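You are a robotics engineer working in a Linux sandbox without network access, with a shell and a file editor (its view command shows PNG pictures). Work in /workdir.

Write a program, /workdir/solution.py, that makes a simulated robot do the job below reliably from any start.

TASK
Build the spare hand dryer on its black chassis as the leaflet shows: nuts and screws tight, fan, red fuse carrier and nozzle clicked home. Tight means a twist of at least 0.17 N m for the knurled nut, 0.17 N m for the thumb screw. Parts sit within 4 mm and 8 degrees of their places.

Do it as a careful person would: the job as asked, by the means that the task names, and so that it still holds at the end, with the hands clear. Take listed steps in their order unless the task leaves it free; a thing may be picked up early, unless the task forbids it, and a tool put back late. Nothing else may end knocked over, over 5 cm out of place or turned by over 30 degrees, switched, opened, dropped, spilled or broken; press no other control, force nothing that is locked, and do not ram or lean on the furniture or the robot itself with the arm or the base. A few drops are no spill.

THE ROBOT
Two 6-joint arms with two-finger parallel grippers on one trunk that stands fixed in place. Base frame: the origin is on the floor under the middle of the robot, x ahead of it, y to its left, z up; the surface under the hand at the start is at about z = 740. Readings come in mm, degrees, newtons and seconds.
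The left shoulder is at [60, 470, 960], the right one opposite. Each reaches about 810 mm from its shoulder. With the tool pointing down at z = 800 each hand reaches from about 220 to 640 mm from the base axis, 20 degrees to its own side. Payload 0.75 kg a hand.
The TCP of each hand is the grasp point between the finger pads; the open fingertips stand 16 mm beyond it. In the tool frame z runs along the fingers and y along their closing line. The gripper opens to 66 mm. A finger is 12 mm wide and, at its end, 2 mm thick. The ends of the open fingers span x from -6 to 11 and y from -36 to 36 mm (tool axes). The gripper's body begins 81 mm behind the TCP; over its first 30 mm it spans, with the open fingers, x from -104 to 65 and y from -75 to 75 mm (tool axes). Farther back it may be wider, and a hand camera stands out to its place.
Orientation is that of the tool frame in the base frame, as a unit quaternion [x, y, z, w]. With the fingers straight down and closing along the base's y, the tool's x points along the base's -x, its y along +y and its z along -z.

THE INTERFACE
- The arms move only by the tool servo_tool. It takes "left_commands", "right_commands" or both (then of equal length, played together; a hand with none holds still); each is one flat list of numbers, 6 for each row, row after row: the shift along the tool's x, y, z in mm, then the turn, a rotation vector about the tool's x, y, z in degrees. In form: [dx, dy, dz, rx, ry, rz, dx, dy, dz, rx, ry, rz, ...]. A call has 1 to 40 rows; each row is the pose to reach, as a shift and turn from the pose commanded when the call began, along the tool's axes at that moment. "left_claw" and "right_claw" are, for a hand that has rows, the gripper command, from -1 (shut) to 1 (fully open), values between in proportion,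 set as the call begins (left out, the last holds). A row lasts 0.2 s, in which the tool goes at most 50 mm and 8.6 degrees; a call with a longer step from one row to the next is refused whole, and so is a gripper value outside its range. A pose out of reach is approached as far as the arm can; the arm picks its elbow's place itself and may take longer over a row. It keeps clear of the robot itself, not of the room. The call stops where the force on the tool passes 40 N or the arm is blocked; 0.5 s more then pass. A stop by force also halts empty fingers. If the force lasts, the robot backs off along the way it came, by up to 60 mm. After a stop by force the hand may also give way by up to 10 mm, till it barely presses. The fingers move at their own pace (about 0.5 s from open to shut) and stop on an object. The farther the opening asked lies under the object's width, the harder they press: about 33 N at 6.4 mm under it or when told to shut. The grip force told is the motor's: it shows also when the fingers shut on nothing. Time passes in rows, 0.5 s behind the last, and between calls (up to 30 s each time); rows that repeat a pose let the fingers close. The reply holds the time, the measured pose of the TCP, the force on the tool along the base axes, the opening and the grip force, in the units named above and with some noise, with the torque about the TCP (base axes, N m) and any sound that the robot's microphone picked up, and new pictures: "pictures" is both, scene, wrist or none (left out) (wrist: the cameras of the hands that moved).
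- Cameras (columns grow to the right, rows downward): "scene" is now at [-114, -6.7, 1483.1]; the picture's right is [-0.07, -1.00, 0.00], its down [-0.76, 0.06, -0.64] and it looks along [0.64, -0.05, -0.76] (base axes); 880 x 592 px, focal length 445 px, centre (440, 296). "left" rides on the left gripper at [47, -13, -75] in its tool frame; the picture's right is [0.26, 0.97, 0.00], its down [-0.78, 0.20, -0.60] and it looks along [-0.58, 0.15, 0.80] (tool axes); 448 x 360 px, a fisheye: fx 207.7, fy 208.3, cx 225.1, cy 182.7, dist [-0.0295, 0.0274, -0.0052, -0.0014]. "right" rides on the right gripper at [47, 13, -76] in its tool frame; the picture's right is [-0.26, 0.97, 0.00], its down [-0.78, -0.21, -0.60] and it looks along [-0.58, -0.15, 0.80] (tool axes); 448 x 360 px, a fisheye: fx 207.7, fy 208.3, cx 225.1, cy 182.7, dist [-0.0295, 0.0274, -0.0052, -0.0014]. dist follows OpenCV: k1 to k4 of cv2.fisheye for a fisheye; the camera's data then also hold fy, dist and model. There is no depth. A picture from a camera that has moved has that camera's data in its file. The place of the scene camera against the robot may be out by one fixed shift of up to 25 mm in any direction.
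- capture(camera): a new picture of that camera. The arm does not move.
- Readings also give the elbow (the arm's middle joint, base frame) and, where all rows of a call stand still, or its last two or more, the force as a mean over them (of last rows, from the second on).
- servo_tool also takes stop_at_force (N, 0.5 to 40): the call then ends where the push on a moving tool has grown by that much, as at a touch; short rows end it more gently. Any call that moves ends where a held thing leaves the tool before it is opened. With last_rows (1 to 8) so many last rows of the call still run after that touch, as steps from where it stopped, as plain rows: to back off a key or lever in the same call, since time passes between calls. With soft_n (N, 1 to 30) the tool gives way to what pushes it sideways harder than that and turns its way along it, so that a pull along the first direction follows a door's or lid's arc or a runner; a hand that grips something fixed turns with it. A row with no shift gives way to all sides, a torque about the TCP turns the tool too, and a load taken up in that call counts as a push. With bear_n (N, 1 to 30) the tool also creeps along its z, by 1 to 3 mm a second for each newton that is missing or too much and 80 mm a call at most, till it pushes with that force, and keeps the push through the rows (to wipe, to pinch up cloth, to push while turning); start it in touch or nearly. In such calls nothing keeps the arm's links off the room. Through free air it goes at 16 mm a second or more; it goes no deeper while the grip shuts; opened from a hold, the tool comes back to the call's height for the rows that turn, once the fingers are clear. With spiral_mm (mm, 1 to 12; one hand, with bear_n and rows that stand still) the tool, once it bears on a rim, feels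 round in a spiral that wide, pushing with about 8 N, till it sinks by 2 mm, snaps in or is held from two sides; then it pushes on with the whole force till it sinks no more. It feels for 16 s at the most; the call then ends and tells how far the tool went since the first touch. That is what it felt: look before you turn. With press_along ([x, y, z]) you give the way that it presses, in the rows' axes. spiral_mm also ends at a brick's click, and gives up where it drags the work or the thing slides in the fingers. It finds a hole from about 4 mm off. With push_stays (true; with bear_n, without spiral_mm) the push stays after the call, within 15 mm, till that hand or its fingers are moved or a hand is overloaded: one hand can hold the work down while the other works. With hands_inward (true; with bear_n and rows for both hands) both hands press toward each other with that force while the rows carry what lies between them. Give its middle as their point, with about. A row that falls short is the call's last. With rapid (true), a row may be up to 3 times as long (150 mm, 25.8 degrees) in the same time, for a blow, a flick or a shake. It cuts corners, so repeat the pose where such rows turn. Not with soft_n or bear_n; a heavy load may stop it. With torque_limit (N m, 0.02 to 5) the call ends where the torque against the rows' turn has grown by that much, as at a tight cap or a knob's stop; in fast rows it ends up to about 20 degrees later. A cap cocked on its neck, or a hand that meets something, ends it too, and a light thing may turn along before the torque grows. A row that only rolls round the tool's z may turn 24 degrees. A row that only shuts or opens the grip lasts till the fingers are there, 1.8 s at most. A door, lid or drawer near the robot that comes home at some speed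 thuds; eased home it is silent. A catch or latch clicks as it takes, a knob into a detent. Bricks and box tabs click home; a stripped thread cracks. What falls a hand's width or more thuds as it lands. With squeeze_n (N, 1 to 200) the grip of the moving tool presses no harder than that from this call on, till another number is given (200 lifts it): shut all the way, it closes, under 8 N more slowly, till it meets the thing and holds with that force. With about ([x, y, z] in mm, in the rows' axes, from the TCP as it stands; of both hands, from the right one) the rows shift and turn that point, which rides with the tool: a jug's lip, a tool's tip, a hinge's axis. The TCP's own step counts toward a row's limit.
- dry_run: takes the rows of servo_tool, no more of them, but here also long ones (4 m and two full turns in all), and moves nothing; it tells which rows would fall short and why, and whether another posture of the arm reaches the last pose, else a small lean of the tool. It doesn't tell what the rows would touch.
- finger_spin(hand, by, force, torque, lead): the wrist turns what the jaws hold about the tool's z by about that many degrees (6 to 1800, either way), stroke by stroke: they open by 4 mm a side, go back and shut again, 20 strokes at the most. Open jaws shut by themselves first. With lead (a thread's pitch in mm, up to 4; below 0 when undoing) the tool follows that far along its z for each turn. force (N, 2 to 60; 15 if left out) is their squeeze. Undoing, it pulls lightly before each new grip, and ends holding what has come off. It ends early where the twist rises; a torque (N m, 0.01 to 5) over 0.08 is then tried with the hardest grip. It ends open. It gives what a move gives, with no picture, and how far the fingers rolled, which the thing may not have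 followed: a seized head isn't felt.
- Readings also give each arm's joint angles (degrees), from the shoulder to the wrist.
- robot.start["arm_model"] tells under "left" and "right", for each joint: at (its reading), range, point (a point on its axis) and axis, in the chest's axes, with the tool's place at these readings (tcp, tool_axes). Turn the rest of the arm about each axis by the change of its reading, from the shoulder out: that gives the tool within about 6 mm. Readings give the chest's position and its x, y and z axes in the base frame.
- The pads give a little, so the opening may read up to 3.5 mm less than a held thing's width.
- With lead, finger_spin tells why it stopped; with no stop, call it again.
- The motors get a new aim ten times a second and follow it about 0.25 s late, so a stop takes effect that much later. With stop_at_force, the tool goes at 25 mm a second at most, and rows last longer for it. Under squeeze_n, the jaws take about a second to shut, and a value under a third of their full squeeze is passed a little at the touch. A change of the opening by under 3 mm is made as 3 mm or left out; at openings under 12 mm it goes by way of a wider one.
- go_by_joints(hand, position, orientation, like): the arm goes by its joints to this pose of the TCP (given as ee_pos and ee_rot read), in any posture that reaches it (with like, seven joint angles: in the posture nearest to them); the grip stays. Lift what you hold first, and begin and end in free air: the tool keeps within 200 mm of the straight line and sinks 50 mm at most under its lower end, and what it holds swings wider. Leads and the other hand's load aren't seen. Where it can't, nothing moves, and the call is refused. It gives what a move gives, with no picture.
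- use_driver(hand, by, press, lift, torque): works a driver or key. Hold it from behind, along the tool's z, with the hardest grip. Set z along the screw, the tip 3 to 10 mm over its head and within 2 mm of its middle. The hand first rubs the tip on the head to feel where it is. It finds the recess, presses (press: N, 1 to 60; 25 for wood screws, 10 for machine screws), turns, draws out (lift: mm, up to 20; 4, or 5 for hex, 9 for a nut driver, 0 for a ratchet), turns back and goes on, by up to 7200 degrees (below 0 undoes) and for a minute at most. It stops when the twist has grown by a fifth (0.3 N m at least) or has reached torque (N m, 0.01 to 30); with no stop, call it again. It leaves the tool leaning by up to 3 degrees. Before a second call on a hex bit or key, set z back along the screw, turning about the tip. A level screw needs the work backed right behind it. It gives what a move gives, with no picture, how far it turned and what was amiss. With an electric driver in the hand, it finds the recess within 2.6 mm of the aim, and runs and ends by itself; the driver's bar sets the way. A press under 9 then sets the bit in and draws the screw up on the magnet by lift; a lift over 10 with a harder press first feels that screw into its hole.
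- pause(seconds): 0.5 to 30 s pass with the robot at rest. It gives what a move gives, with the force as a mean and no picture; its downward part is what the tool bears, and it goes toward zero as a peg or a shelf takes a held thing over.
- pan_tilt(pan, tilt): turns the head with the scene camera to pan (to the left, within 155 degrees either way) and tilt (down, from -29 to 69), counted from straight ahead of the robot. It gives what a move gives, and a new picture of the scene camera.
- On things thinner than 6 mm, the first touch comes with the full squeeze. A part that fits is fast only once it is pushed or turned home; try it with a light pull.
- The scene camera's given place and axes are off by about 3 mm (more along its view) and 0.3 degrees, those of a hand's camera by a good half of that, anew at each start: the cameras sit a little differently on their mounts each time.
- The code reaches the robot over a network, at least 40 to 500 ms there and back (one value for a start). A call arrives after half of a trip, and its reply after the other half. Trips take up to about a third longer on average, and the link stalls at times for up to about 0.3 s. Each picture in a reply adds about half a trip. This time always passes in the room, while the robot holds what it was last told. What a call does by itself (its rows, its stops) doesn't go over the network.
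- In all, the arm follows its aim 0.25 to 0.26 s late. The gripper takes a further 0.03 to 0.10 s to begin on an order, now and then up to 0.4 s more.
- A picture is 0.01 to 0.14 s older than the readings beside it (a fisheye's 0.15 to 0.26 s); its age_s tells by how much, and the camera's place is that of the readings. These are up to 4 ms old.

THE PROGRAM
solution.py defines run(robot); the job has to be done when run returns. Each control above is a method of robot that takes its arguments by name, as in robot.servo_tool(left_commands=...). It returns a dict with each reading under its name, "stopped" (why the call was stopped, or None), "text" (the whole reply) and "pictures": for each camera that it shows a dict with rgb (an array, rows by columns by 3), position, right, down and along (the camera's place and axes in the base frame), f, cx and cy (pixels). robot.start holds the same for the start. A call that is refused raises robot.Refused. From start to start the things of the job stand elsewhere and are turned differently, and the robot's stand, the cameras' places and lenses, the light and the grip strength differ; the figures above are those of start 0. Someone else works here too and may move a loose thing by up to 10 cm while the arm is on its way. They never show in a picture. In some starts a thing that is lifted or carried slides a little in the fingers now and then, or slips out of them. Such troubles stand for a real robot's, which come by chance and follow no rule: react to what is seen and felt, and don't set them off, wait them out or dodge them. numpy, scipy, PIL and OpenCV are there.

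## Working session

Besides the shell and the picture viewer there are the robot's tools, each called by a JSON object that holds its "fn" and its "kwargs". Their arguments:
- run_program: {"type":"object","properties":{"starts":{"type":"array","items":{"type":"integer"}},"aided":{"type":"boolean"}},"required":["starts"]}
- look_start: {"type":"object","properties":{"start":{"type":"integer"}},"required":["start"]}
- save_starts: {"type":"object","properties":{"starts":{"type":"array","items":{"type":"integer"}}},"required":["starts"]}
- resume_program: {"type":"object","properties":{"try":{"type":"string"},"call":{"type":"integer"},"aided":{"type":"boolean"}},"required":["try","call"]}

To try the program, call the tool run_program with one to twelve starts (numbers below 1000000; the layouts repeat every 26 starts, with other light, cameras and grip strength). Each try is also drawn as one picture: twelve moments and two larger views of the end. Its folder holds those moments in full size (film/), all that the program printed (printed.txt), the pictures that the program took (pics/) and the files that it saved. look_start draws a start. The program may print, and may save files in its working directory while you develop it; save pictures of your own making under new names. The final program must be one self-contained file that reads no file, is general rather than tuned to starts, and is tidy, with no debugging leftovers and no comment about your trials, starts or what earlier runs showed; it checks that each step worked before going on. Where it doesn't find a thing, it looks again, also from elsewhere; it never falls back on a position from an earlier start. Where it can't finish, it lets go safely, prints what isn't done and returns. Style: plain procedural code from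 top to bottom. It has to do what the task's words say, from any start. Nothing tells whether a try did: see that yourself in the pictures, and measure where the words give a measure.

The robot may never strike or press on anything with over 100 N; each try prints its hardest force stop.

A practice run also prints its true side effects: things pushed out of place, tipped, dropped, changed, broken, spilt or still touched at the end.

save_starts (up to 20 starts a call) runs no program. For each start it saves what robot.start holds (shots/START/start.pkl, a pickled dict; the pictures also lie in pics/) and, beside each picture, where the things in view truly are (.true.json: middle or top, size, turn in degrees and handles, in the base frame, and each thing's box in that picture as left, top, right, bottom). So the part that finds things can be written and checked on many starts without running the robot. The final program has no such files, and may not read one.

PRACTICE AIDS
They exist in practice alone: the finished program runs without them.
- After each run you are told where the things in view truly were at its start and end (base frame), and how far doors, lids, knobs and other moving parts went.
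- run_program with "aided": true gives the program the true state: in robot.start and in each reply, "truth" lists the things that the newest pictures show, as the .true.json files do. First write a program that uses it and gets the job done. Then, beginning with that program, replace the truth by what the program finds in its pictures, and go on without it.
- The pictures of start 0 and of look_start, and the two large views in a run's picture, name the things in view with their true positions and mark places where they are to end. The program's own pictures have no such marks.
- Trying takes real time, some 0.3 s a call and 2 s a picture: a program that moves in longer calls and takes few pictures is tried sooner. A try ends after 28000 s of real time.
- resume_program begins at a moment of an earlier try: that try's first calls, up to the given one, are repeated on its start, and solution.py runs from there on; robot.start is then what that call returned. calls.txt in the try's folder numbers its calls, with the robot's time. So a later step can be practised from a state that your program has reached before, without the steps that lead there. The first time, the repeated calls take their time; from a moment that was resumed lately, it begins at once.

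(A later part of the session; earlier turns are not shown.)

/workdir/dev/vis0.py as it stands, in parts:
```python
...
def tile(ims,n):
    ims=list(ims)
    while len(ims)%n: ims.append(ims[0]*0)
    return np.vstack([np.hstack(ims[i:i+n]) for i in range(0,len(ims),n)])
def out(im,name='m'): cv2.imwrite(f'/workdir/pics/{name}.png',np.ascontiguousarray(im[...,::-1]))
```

View /workdir/pics/m.png

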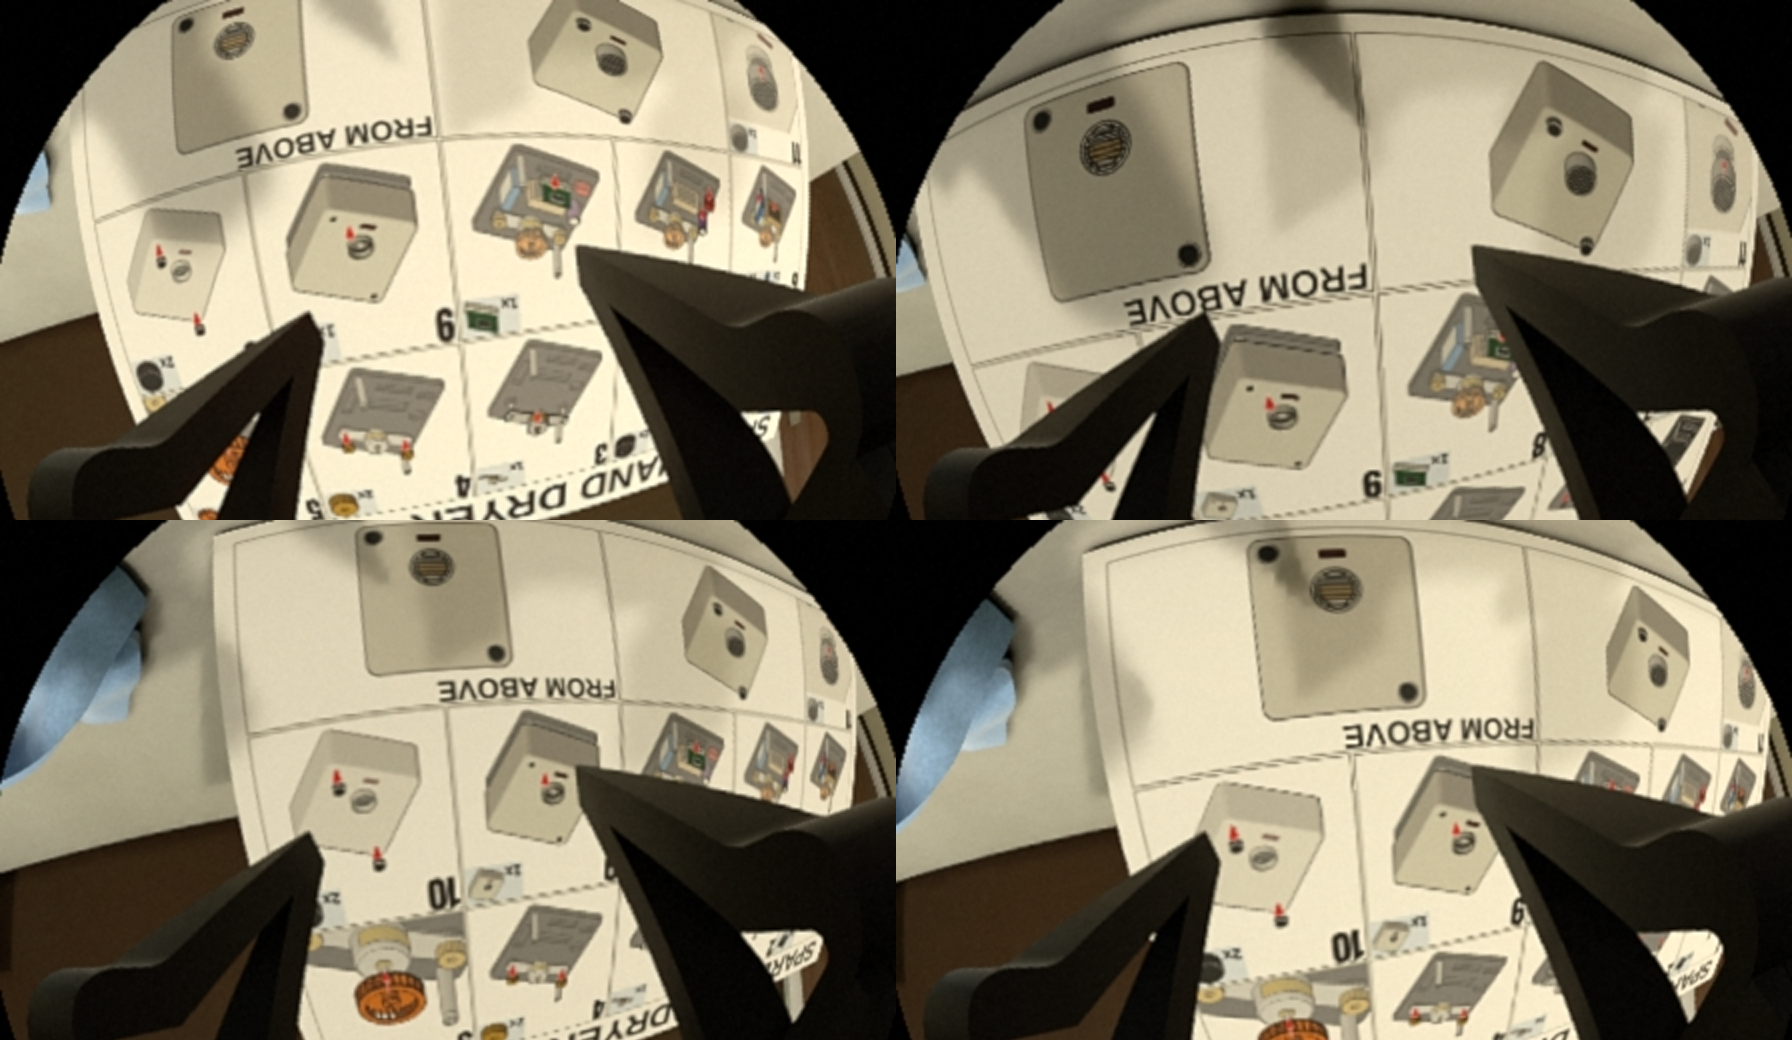

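View /workdir/pics/m2.png

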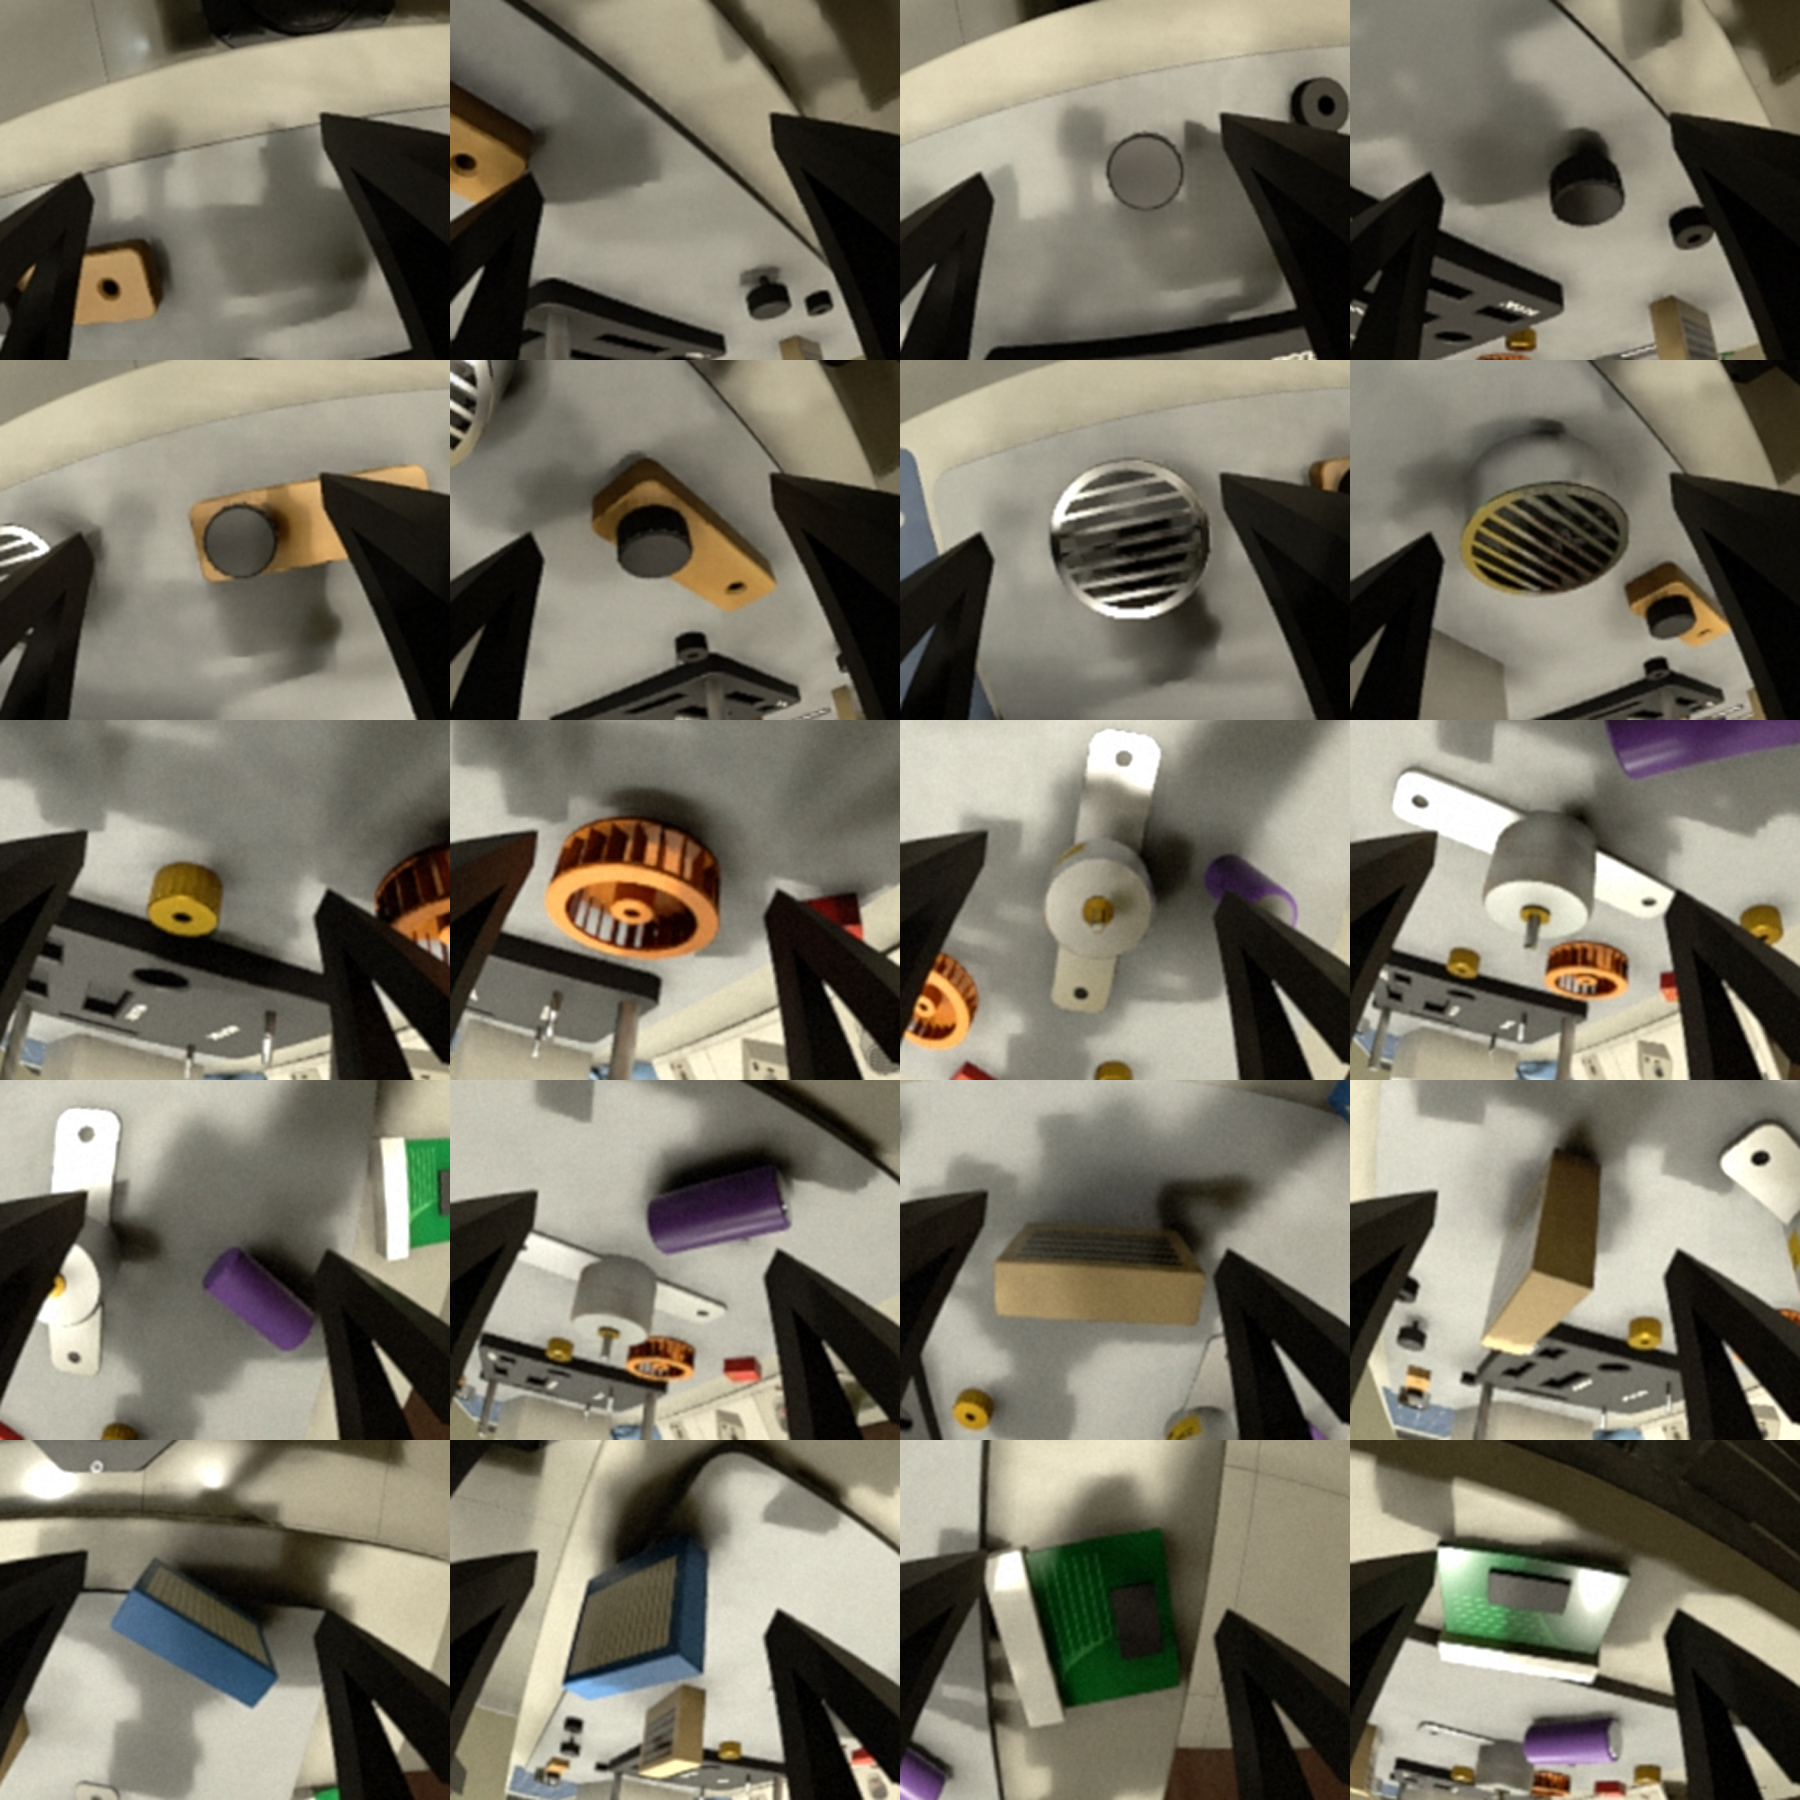

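```bash
cd /workdir; cat > /tmp/a.py <<'E'
import json,glob
ab={'motor':'MOT','dryer cover':'COV','heater cassette':'HEA','sensor board':'SEN','air filter':'FIL','capacitor':'CAP','motor mount':'mnt','fan wheel':'FAN','fuse carrier':'FUS','nozzle':'NOZ','knurled nut':'nut','thumb screw':'scr','grey work board':'B'}
for s in range(26):
    th={}
    for c in ('scene','left','right'):
        for t in json.load(open(f'shots/{s}/pics/000_{c}.true.json'))['things']: th[(t['name'],tuple(t['centre']))]=t
    th=sorted(th.values(),key=lambda t:ab.get(t['name'],t['name']))
    print(s,' '.join(f"{ab.get(t['name'],t['name'])}({t['centre'][0]:.0f},{t['centre'][1]:.0f}"+(f",t{t['tilt']}" if t['tilt'] else '')+(f",y{t['yaw']:.0f}" if t['name'] in('dryer cover','nozzle') else '')+('_' if t['foot_top_z'][0]<745 and t['name']!='grey work board' else '')+')' for t in th))
E
python3 /tmp/a.py
```

```text
0 B(485,-70) CAP(500,246) COV(547,-397,y-13) FAN(575,94) FIL(317,250) FUS(646,109,t90) HEA(395,118) MOT(508,186) NOZ(360,-375,y-90) SEN(463,356,t94_) mnt(328,-167) mnt(337,8) nut(627,201) nut(497,47) scr(348,-59) scr(360,-283)
1 B(435,-120) CAP(286,99) COV(489,-404,y101) FAN(365,122) FIL(371,176) FUS(547,265,t90) HEA(298,-14) MOT(550,162) NOZ(312,-450,y-149) SEN(448,95) mnt(460,-260) mnt(473,-4) nut(466,277,t39_) nut(295,-96) scr(300,-241,t90) scr(313,-369,t90)
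2 B(485,30) CAP(647,97) COV(530,-215,y-90) FAN(511,248) FIL(316,414) FUS(438,244,t90) HEA(510,359) MOT(628,315) NOZ(364,-315,y-17) SEN(348,74) mnt(376,399) mnt(608,147) nut(595,411) nut(306,322,t32_) scr(326,-107,t90) scr(394,-181,t90)
3 B(435,30) CAP(523,368) COV(480,-215,y-90) FAN(475,173) FIL(423,278) FUS(609,80,t73_) HEA(454,391) MOT(617,384,t20_) NOZ(334,-305,y88) SEN(515,292) mnt(253,-65,t90_) mnt(531,236) nut(250,326,t90_) nut(313,412) scr(279,171) scr(312,-242)
4 B(485,30) CAP(358,463,t90_) COV(547,-279,y86) FAN(519,426,t17_) FIL(387,216) FUS(431,250,t90) HEA(537,249) MOT(644,375) NOZ(345,-296,y87) SEN(356,325) mnt(441,-85) mnt(635,198) nut(329,232) nut(306,59,t31_) scr(392,-35) scr(369,-219,t90)
5 B(485,30) CAP(353,128) COV(530,-215,y-90) FAN(444,208) FIL(468,305) FUS(309,90,t59_) HEA(605,286) MOT(623,392) NOZ(375,-290,y89) SEN(393,361) mnt(664,160,t35_) mnt(357,83) nut(363,19) nut(364,415) scr(336,-344) scr(360,-183)
6 B(435,-120) CAP(352,20) COV(473,-406,y81) FAN(572,36) FIL(388,179) FUS(571,193,t90) HEA(453,142) MOT(388,265) NOZ(312,-465,y-4) SEN(287,19) mnt(326,-184) mnt(296,-56) nut(483,26) nut(537,131) scr(285,-124) scr(289,-369,t90_)
7 B(485,-20) CAP(320,77) COV(530,-265,y-90) FAN(310,12,t17_) FIL(340,272) FUS(480,217,t90) HEA(497,357) MOT(628,285) NOZ(364,-302,y138) SEN(602,148) mnt(344,334) mnt(358,-66) nut(345,136) nut(394,271) scr(393,-162) scr(360,-233)
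8 B(485,-170) CAP(365,247,t90_) COV(533,-453,y-83) FAN(623,108) FIL(450,194) FUS(524,1,t90) HEA(348,-60) MOT(450,9) NOZ(366,-453,y27) SEN(514,142) mnt(306,149,t35_) mnt(329,-259) nut(594,235,t90_) nut(410,123) scr(513,-286) scr(360,-383)
9 B(435,-120) CAP(268,21) COV(483,-431,y-163) FAN(534,31) FIL(290,218) FUS(429,39,t90) HEA(464,127) MOT(555,228) NOZ(292,-390,y-89) SEN(388,298,t98_) mnt(388,105) mnt(534,123) nut(580,95) nut(289,269) scr(319,-209) scr(310,-333)
10 B(435,30) CAP(309,375) COV(480,-251,y166) FAN(550,182) FIL(446,463,t90_) FUS(420,417,t90) HEA(346,262) MOT(566,314) NOZ(294,-284,y-83) SEN(390,177) mnt(416,229) mnt(354,385) nut(293,36) nut(266,327) scr(268,-142) scr(320,-219,t90)
11 B(485,-20) CAP(340,94) COV(526,-284,y153) FAN(600,132) FIL(403,179) FUS(662,186,t80_) HEA(548,272) MOT(645,303) NOZ(349,-293,y-171) SEN(534,136) mnt(316,190) mnt(596,210) nut(527,204) nut(493,347) scr(319,-76) scr(360,-233)
12 B(485,30) CAP(326,178) COV(525,-264,y-1) FAN(600,182) FIL(383,305) FUS(362,-63,t90) HEA(538,298) MOT(652,394) NOZ(369,-296,y-37) SEN(427,198) mnt(407,408) mnt(438,243) nut(481,411) nut(598,313) scr(305,-168_) scr(358,-220)
13 B(485,-70) CAP(316,90) COV(534,-358,y164) FAN(627,81) FIL(648,207) FUS(539,50,t90) HEA(487,250) MOT(615,314) NOZ(365,-411,y72) SEN(335,188) mnt(486,-190) mnt(398,125) nut(350,234) nut(331,296) scr(345,-13) scr(388,-344)
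14 B(485,-170) CAP(338,107) COV(502,-491,y0) FAN(600,-18) FIL(395,-24) FUS(511,224,t113_) HEA(488,17) MOT(607,206) NOZ(362,-439,y-9) SEN(362,-107) mnt(473,231,t90_) mnt(306,230_) nut(339,31) nut(503,119) scr(362,-206) scr(360,-383)
15 B(485,-70) CAP(510,45) COV(530,-315,y-90) FAN(637,71) FIL(442,80) FUS(354,-78,t90) HEA(322,222) MOT(630,237) NOZ(375,-378,y164) SEN(419,202) mnt(630,137) mnt(491,328,t37_) nut(435,328,t33_) nut(320,-35) scr(307,30_) scr(360,-283)
16 B(435,-120) CAP(588,232) COV(456,-442,y7) FAN(287,-132) FIL(270,23) FUS(379,84,t90) HEA(465,312,t90_) MOT(492,127) NOZ(310,-425,y-90) SEN(485,28) mnt(295,242) mnt(566,38) nut(312,-59) nut(385,223) scr(327,-209) scr(310,-333)
17 B(485,-70) CAP(455,360,t90_) COV(524,-297,y-2) FAN(600,82) FIL(387,309) FUS(424,238,t90) HEA(529,304) MOT(600,212) NOZ(360,-375,y-90) SEN(323,308) mnt(488,162) mnt(303,-45,t90_) nut(536,122) nut(516,210) scr(322,-251) scr(393,-288)
18 B(435,-20) CAP(352,361) COV(480,-265,y-90) FAN(283,-73) FIL(481,164) FUS(558,114,t90) HEA(431,246) MOT(516,336) NOZ(294,-306,y-159) SEN(281,73) mnt(426,-129) mnt(277,131) nut(395,347) nut(322,130) scr(337,-146,t90) scr(345,-233)
19 B(535,30) CAP(448,240) COV(562,-198,y-8) FAN(632,194) FIL(544,348) FUS(403,-88,t90) HEA(556,409) MOT(673,311) NOZ(410,-275,y-90) SEN(700,206) mnt(539,249) mnt(407,68) nut(384,244) nut(412,396) scr(357,197_) scr(410,-183)
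20 B(485,-170) CAP(497,32) COV(530,-483,y19) FAN(622,28) FIL(485,116) FUS(311,-202,t71_) HEA(465,-19) MOT(595,161) NOZ(356,-499,y-178) SEN(351,209) dryer chassis(520,-170) mnt(361,98) nut(418,163) nut(415,47) scr(355,-11) scr(360,-383)
21 B(485,-70) CAP(374,313) COV(537,-345,y171) FAN(440,177) FIL(316,158) FUS(435,301,t90) HEA(534,129) MOT(610,282) NOZ(380,-416,y-72) SEN(323,-121) mnt(531,205) mnt(327,330,t31_) nut(320,33) nut(553,336,t90_) scr(506,-196) scr(393,-331)
22 B(435,-120) CAP(305,-52) COV(480,-365,y-90) FAN(550,32) FIL(342,154) FUS(463,88,t90) HEA(372,248) MOT(545,235) NOZ(307,-437,y145) SEN(266,212) mnt(597,90) mnt(363,33) nut(270,49) nut(386,168) scr(293,-241,t90_) scr(310,-333)
23 B(485,-70) CAP(561,213) COV(537,-392,y103) FAN(465,238) FIL(478,69) FUS(320,-77,t90) HEA(542,311) MOT(647,228) NOZ(360,-375,y-90) SEN(362,-13) mnt(373,277) mnt(403,136) nut(330,297) nut(454,327,t39_) scr(369,-431) scr(395,-296,t90)
24 B(485,30) CAP(430,382) COV(530,-215,y-90) FAN(541,182) FIL(326,296) FUS(564,262,t90) HEA(564,364) MOT(326,179) NOZ(353,-318,y155) SEN(462,215) mnt(539,-90) mnt(393,204) nut(488,276) nut(341,40) scr(328,-54) scr(390,-202)
25 B(435,30) CAP(351,282) COV(461,-306,y-87) FAN(283,29) FIL(412,330) FUS(598,151,t90) HEA(412,238) MOT(562,358) NOZ(298,-259,y152) SEN(318,342) mnt(255,155,t90_) mnt(550,163) nut(566,220) nut(309,173) scr(294,-334) scr(310,-183)
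```

```bash
cd /workdir; df -h . | tail -1; cat > /tmp/a.py <<'E'
exec(open('/workdir/dev/vis0.py').read())
for s in (0,3,11,19):
    d=pickle.load(open(f'shots/{s}/start.pkl','rb'))
    print(s,d['chest position'],d['arm_model']['left']['joints'][1] if 'joints' in d['arm_model']['left'] else d['arm_model']['left'].keys())
print([k for k in d]); print({k:v for k,v in d['pictures']['left'].items() if k!='rgb'}); print({k:v for k,v in d['pictures']['scene'].items() if k!='rgb'})
L=pickle.load(open('runs/006_start0/log.pkl','rb'))
ims=[]
for n,k,r in L:
    if r.get('pictures') and n!='start':
        for c,p in r['pictures'].items():
            print(n,c,r[c+'_opening'] if c!='scene' else '')
            if c!='scene': ims.append(np.clip(255*(p['rgb']/255.)**.55,0,255).astype('u1'))
out(tile([cv2.resize(i[100:],None,fx=1.4,fy=1.4) for i in ims[:6]],3))
print(L[5][2]['text'])
E
python3 /tmp/a.py; head -20 runs/006_start0/calls.txt | cut -c1-200
```

```text
/dev/vda        252G  1.6G   80G   2% /
0 [-0.1, 0.0, 959.9] dict_keys(['at', 'range', 'point', 'axis', 'slides', 'tcp', 'tool_axes'])
3 [-0.0, 0.0, 960.1] dict_keys(['at', 'range', 'point', 'axis', 'slides', 'tcp', 'tool_axes'])
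11 [-0.0, 0.0, 959.9] dict_keys(['at', 'range', 'point', 'axis', 'slides', 'tcp', 'tool_axes'])
19 [-0.0, -0.1, 960.0] dict_keys(['at', 'range', 'point', 'axis', 'slides', 'tcp', 'tool_axes'])
['stopped', 'text', 'clock', 'left_ee_pos', 'left_ee_rot', 'left_wrist_force', 'left_ft_torque', 'left_opening', 'left_grip_force', 'left_joint angles', 'left_elbow', 'right_ee_pos', 'right_ee_rot', 'right_wrist_force', 'right_ft_torque', 'right_opening', 'right_grip_force', 'right_joint angles', 'right_elbow', 'chest position', 'chest axes', 'head pan, tilt', 'pictures', 'arm_model']
{'position': array([ 272.5,  300.4, 1071.8]), 'right': array([-0.25,  0.97,  0.02]), 'down': array([0.79, 0.2 , 0.59]), 'along': array([ 0.56,  0.16, -0.81]), 'f': 207.7, 'cx': 225.1, 'cy': 182.7, 'fy': 208.3, 'dist': array([-0.03,  0.03, -0.01, -0.  ]), 'model': 'fisheye', 'age_s': 0.239}
{'position': array([-115.8,    7.5, 1481. ]), 'right': array([ 0.08, -1.  ,  0.  ]), 'down': array([-0.78, -0.06, -0.63]), 'along': array([ 0.62,  0.05, -0.78]), 'f': 406.5, 'cx': 440.0, 'cy': 296.0, 'age_s': 0.016}
capture left 65.9
capture left 53.1
capture left 40.0
capture left 25.9
capture left 13.1
capture left 0.0
capture left 65.9
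capture right 65.9
capture right 53.1
capture right 40.0
capture right 25.9
capture right 13.1
capture right 0.0
capture right 65.9
clock: 7.2
left_ee_pos: [327.9, 329.9, 943.7]
left_ee_rot: [0.002, 1.0, 0.003, -0.01]
left_wrist_force: [6.0, -4.3, -0.5]
left_ft_torque: [0.11, 0.08, 0.09]
left_opening: 65.9
left_grip_force: 0.0
left_joint angles: [27.5, -5.2, 0.0, 119.0, 0.2, 67.5, 27.2]
left_elbow: [87.9, 455.2, 1264.0]
right_ee_pos: [414.0, -126.8, 894.1]
right_ee_rot: [-0.345, 0.935, 0.028, 0.075]
right_wrist_force: [-0.5, -0.5, 2.4]
right_ft_torque: [0.04, -0.02, -0.05]
right_opening: 65.9
right_grip_force: 0.1
right_joint angles: [44.4, 25.6, 0.0, 86.6, -0.7, 58.6, 4.1]
right_elbow: [191.1, -342.0, 1204.9]
right joints allow a turn about the tool's z of: [170.0, -180.0]
chest position: [-0.1, 0.0, 959.9]
chest axes: [[1.0, 0.0, 0.0], [0.0, 1.0, 0.0], [0.0, 0.0, 1.0]]
head pan, tilt: [-4.2, 49.9]
1 1.5 s go_by_joints
2 3.4 s go_by_joints
3 4.7 s servo_tool
4 6.0 s servo_tool
5 7.2 s servo_tool
6 8.6 s servo_tool
7 9.8 s servo_tool
8 11.1 s servo_tool
9 12.4 s servo_tool
10 13.6 s servo_tool
11 14.9 s servo_tool
12 16.2 s servo_tool
13 17.5 s servo_tool
14 18.8 s servo_tool
15 20.1 s servo_tool
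16 21.3 s servo_tool
17 22.6 s servo_tool
18 23.9 s servo_tool
19 25.2 s servo_tool
20 26.5 s servo_tool
```

View /workdir/pics/m.png

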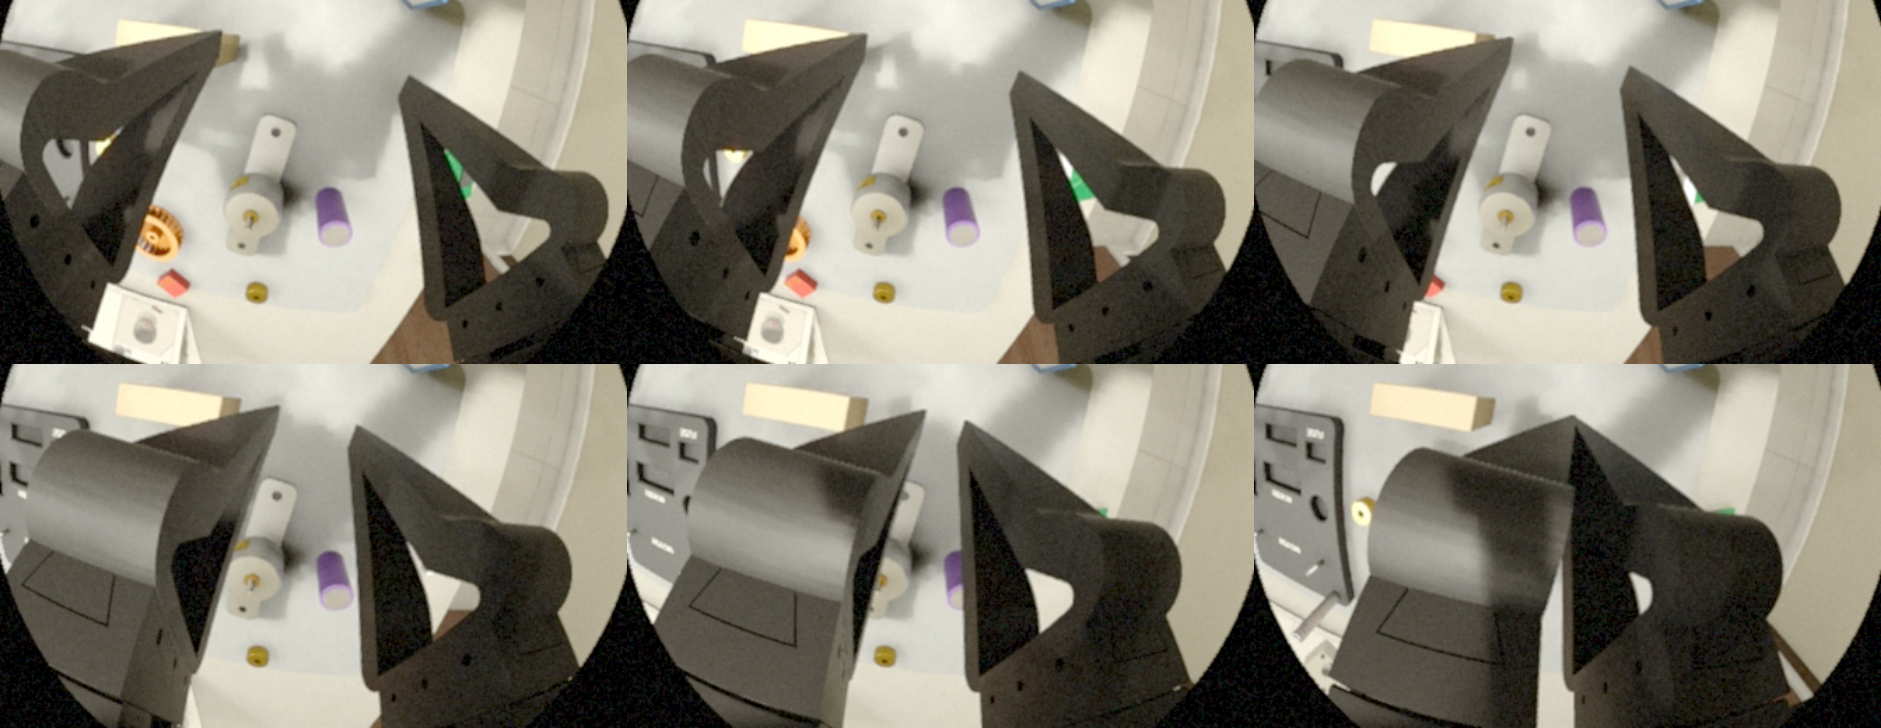

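```bash
mkdir -p /workdir/src && cd /workdir/src && cat > 10_geometry.py <<'E'
"""Builds the spare hand dryer on its chassis.

All places are in the world frame: the middle of the chassis on top of the grey board, x away
from the robot, y to its left, z up. Lengths are in mm, angles in degrees, poses 4 x 4 matrices.
"""
import cv2
import numpy as np
from scipy.spatial import ConvexHull
from scipy.spatial.transform import Rotation

EYE = np.eye(4)
inv = np.linalg.inv
norm = np.linalg.norm


# ---------------------------------------------------------------- geometry

def turn(axis, degrees):
    """Rotation about 'x', 'y' or 'z'; an array of angles gives an array of poses."""
    i, j = {'x': (1, 2), 'y': (2, 0), 'z': (0, 1)}[axis]
    pose = np.zeros(np.shape(degrees) + (4, 4)) + EYE
    pose[..., i, i] = pose[..., j, j] = np.cos(np.radians(degrees))
    pose[..., j, i] = np.sin(np.radians(degrees))
    pose[..., i, j] = -pose[..., j, i]
    return pose


def shift(x=0.0, y=0.0, z=0.0):
    offset = np.stack(np.broadcast_arrays(x, y, z), -1)
    pose = np.zeros(offset.shape[:-1] + (4, 4)) + EYE
    pose[..., :3, 3] = offset
    return pose


def twist(vector):
    """The pose made of a shift and a rotation vector."""
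    pose = shift(*vector[:3])
    pose[:3, :3] = Rotation.from_rotvec(vector[3:], degrees=True).as_matrix()
    return pose


def untwist(pose):
    spin = Rotation.from_matrix(pose[..., :3, :3]).as_rotvec(degrees=True)
    return np.concatenate([pose[..., :3, 3], spin], -1)


def nudge(pose, vector):
    """The pose shifted along, and turned on its spot about, the world's axes."""
    return shift(*pose[:3, 3]) @ twist(vector) @ shift(*-pose[:3, 3]) @ pose


def gap(pose, goal):
    """The nudge that takes a pose to the goal."""
    return np.r_[goal[:3, 3] - pose[:3, 3], untwist(goal @ inv(pose))[3:]]


def apply(pose, points):
    return np.asarray(points) @ np.swapaxes(pose[..., :3, :3], -1, -2) + pose[..., None, :3, 3]


def products(*factors):
    """Every product of one pose from each factor."""
    poses = EYE[None]
    for factor in factors:
        poses = (poses[:, None] @ np.reshape(factor, (-1, 4, 4))).reshape(-1, 4, 4)
    return poses


def grid(*ranges):
    return np.stack(np.meshgrid(*ranges, indexing='ij'), -1).reshape(-1, len(ranges))


def unit(vectors):
    return vectors / (norm(vectors, axis=-1, keepdims=True) + 1e-9)


def angle_between(a, b):
    return np.degrees(np.arccos(np.clip((unit(np.asarray(a, float)) * unit(np.asarray(b, float))).sum(-1), -1, 1)))

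E
cat > 20_shapes.py <<'E'

# ---------------------------------------------------------------- shapes: sets of coloured convex solids

def cylinder(diameter, z0, z1, x=0.0, y=0.0):
    angles = np.radians(np.arange(0, 360, 15))
    ring = np.c_[np.cos(angles), np.sin(angles)] * diameter * 0.5025 + (x, y)
    return np.array([(*corner, z) for z in (z0, z1) for corner in ring])


def block(length, width, z0, z1, x=0.0, y=0.0, rounding=0.0):
    outline = []
    for quarter, (sx, sy) in enumerate([(1, 1), (-1, 1), (-1, -1), (1, -1)]):
        for angle in np.radians(90 * quarter + np.linspace(0, 90, 5 if rounding else 1)):
            outline.append((x + sx * (length / 2 - rounding) + rounding * np.cos(angle),
                            y + sy * (width / 2 - rounding) + rounding * np.sin(angle)))
    return np.array([(*corner, z) for z in (z0, z1) for corner in outline])


def solid(corners, colour, spacing=3.0):
    """A convex solid, with points along its edges and points over its skin."""
    hull = ConvexHull(corners)
    normals = hull.equations[:, :3]
    creases = {}
    for face, (triangle, neighbours) in enumerate(zip(hull.simplices, hull.neighbors)):
        for k, other in enumerate(neighbours):
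            if normals[face] @ normals[other] < 0.9999:
                creases[tuple(sorted(np.delete(triangle, k)))] = normals[face], normals[other]
    edges = []
    for (a, b), (face1, face2) in sorted(creases.items()):
        line = corners[b] - corners[a]
        count = int(norm(line) / spacing + 0.77) or 1
        for part in (np.arange(count) + 0.5) / count:
            edges.append([corners[a] + part * line, line / count, face1, face2])
    triangles = corners[hull.simplices]
    areas = norm(np.cross(triangles[:, 1] - triangles[:, 0], triangles[:, 2] - triangles[:, 0]), axis=1) / 2
    count = int(areas.sum() / (1.5 * spacing) ** 2) + 12
    faces = np.searchsorted(np.cumsum(areas), (np.arange(count) + 0.5) / count * areas.sum())
    weights = np.random.default_rng(0).dirichlet(np.ones(3), count)
    return dict(corners=corners, planes=np.unique(hull.equations.round(5), axis=0), flat=False,
                edges=np.array(edges), dark=np.full(len(edges), colour == 'black'),
                skin=np.stack([(triangles[faces] * weights[..., None]).sum(1), normals[faces]], 1),
                area=np.full(count, areas.sum() / count), colour=np.full(count, colour, object))


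def mark(corners, colour, facing=(0, 0, 1), spacing=3.0):
    """A hole, pocket or print on a face: the side of a thin solid that looks along facing."""
    piece = solid(corners, colour, spacing)
    rim = (piece['edges'][:, 2:] @ facing).max(1) > 0.8
    top = piece['skin'][:, 1] @ facing > 0.8
    edges = piece['edges'][rim]
    swap = edges[:, 3] @ facing > 0.8
    edges[swap] = edges[swap][:, [0, 1, 3, 2]]
    edges[:, 3] = -edges[:, 2] + 0.01 * edges[:, 3]
    return dict(piece, flat=True, edges=edges, dark=piece['dark'][rim], skin=piece['skin'][top],
                area=piece['area'][top], colour=piece['colour'][top])


def depth_in(planes, points):
    """How deep the points lie in a convex solid; negative outside."""
    return -(points @ planes[:, :3].T + planes[:, 3]).max(-1)


def shape(*pieces):
    """Joins solids and marks, leaving out what one of them buries of another."""
    joined = {key: [] for key in ('edges', 'dark', 'printed', 'skin', 'area', 'colour')}
    for piece in pieces:
        edges, skin = np.ones(len(piece['edges']), bool), np.ones(len(piece['skin']), bool)
        for other in pieces:
            if other is not piece and not (piece['flat'] and not other['flat']):
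                edges &= depth_in(other['planes'], piece['edges'][:, 0]) < 0.2
                skin &= depth_in(other['planes'], piece['skin'][:, 0] + 0.02 * piece['skin'][:, 1]) < 0
        joined['printed'].append(np.full(edges.sum(), piece['flat']))
        for key in ('edges', 'dark'):
            joined[key].append(piece[key][edges])
        for key in ('skin', 'area', 'colour'):
            joined[key].append(piece[key][skin])
    bodies = [piece for piece in pieces if not piece['flat']]
    return dict({key: np.concatenate(value) for key, value in joined.items()},
                hulls=[body['planes'] for body in bodies], solids=[body['corners'] for body in bodies],
                corners=np.vstack([body['corners'] for body in bodies]))


def hidden(points, eye, hulls):
    """Which points lie behind one of the convex solids, seen from the eye."""
    rays = points - eye
    end = 1 - 0.4 / norm(rays, axis=1)
    behind = np.zeros(len(points), bool)
    for planes in hulls:
        slope = rays @ planes[:, :3].T + 1e-9
        cut = (-planes[:, 3] - 0.2 - planes[:, :3] @ eye) / slope
        behind |= np.where(slope < 0, cut, 0).max(1) < np.minimum(np.where(slope > 0, cut, 1).min(1), end)
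    return behind

E
cd /workdir; cat > /tmp/a.py <<'E'
import pickle
exec(open('src/10_geometry.py').read()); exec(open('src/20_shapes.py').read())
s=shape(solid(cylinder(20,-6,6),'black'),mark(cylinder(7,5.9,6.1),'black'))
print({k:(v.shape if hasattr(v,'shape') else len(v)) for k,v in s.items()})
L=pickle.load(open('runs/006_start0/log.pkl','rb'))
np.set_printoptions(precision=6)
print({k:v for k,v in L[0][2]['pictures']['left'].items() if k!='rgb'})
E
python3 /tmp/a.py
```

```text
{'edges': (168, 4, 3), 'dark': (168,), 'printed': (168,), 'skin': (83, 2, 3), 'area': (83,), 'colour': (83,), 'hulls': 1, 'solids': 1, 'corners': (48, 3)}
{'position': array([ 319. ,  190.6, 1084.3]), 'right': array([-0.2527,  0.9673,  0.0184]), 'down': array([0.7871, 0.1944, 0.5853]), 'along': array([ 0.5627,  0.1624, -0.8106]), 'f': 207.7, 'cx': 225.1, 'cy': 182.7, 'fy': 208.3, 'dist': array([-0.0295,  0.0274, -0.0052, -0.0014]), 'model': 'fisheye', 'age_s': 0.212}
```

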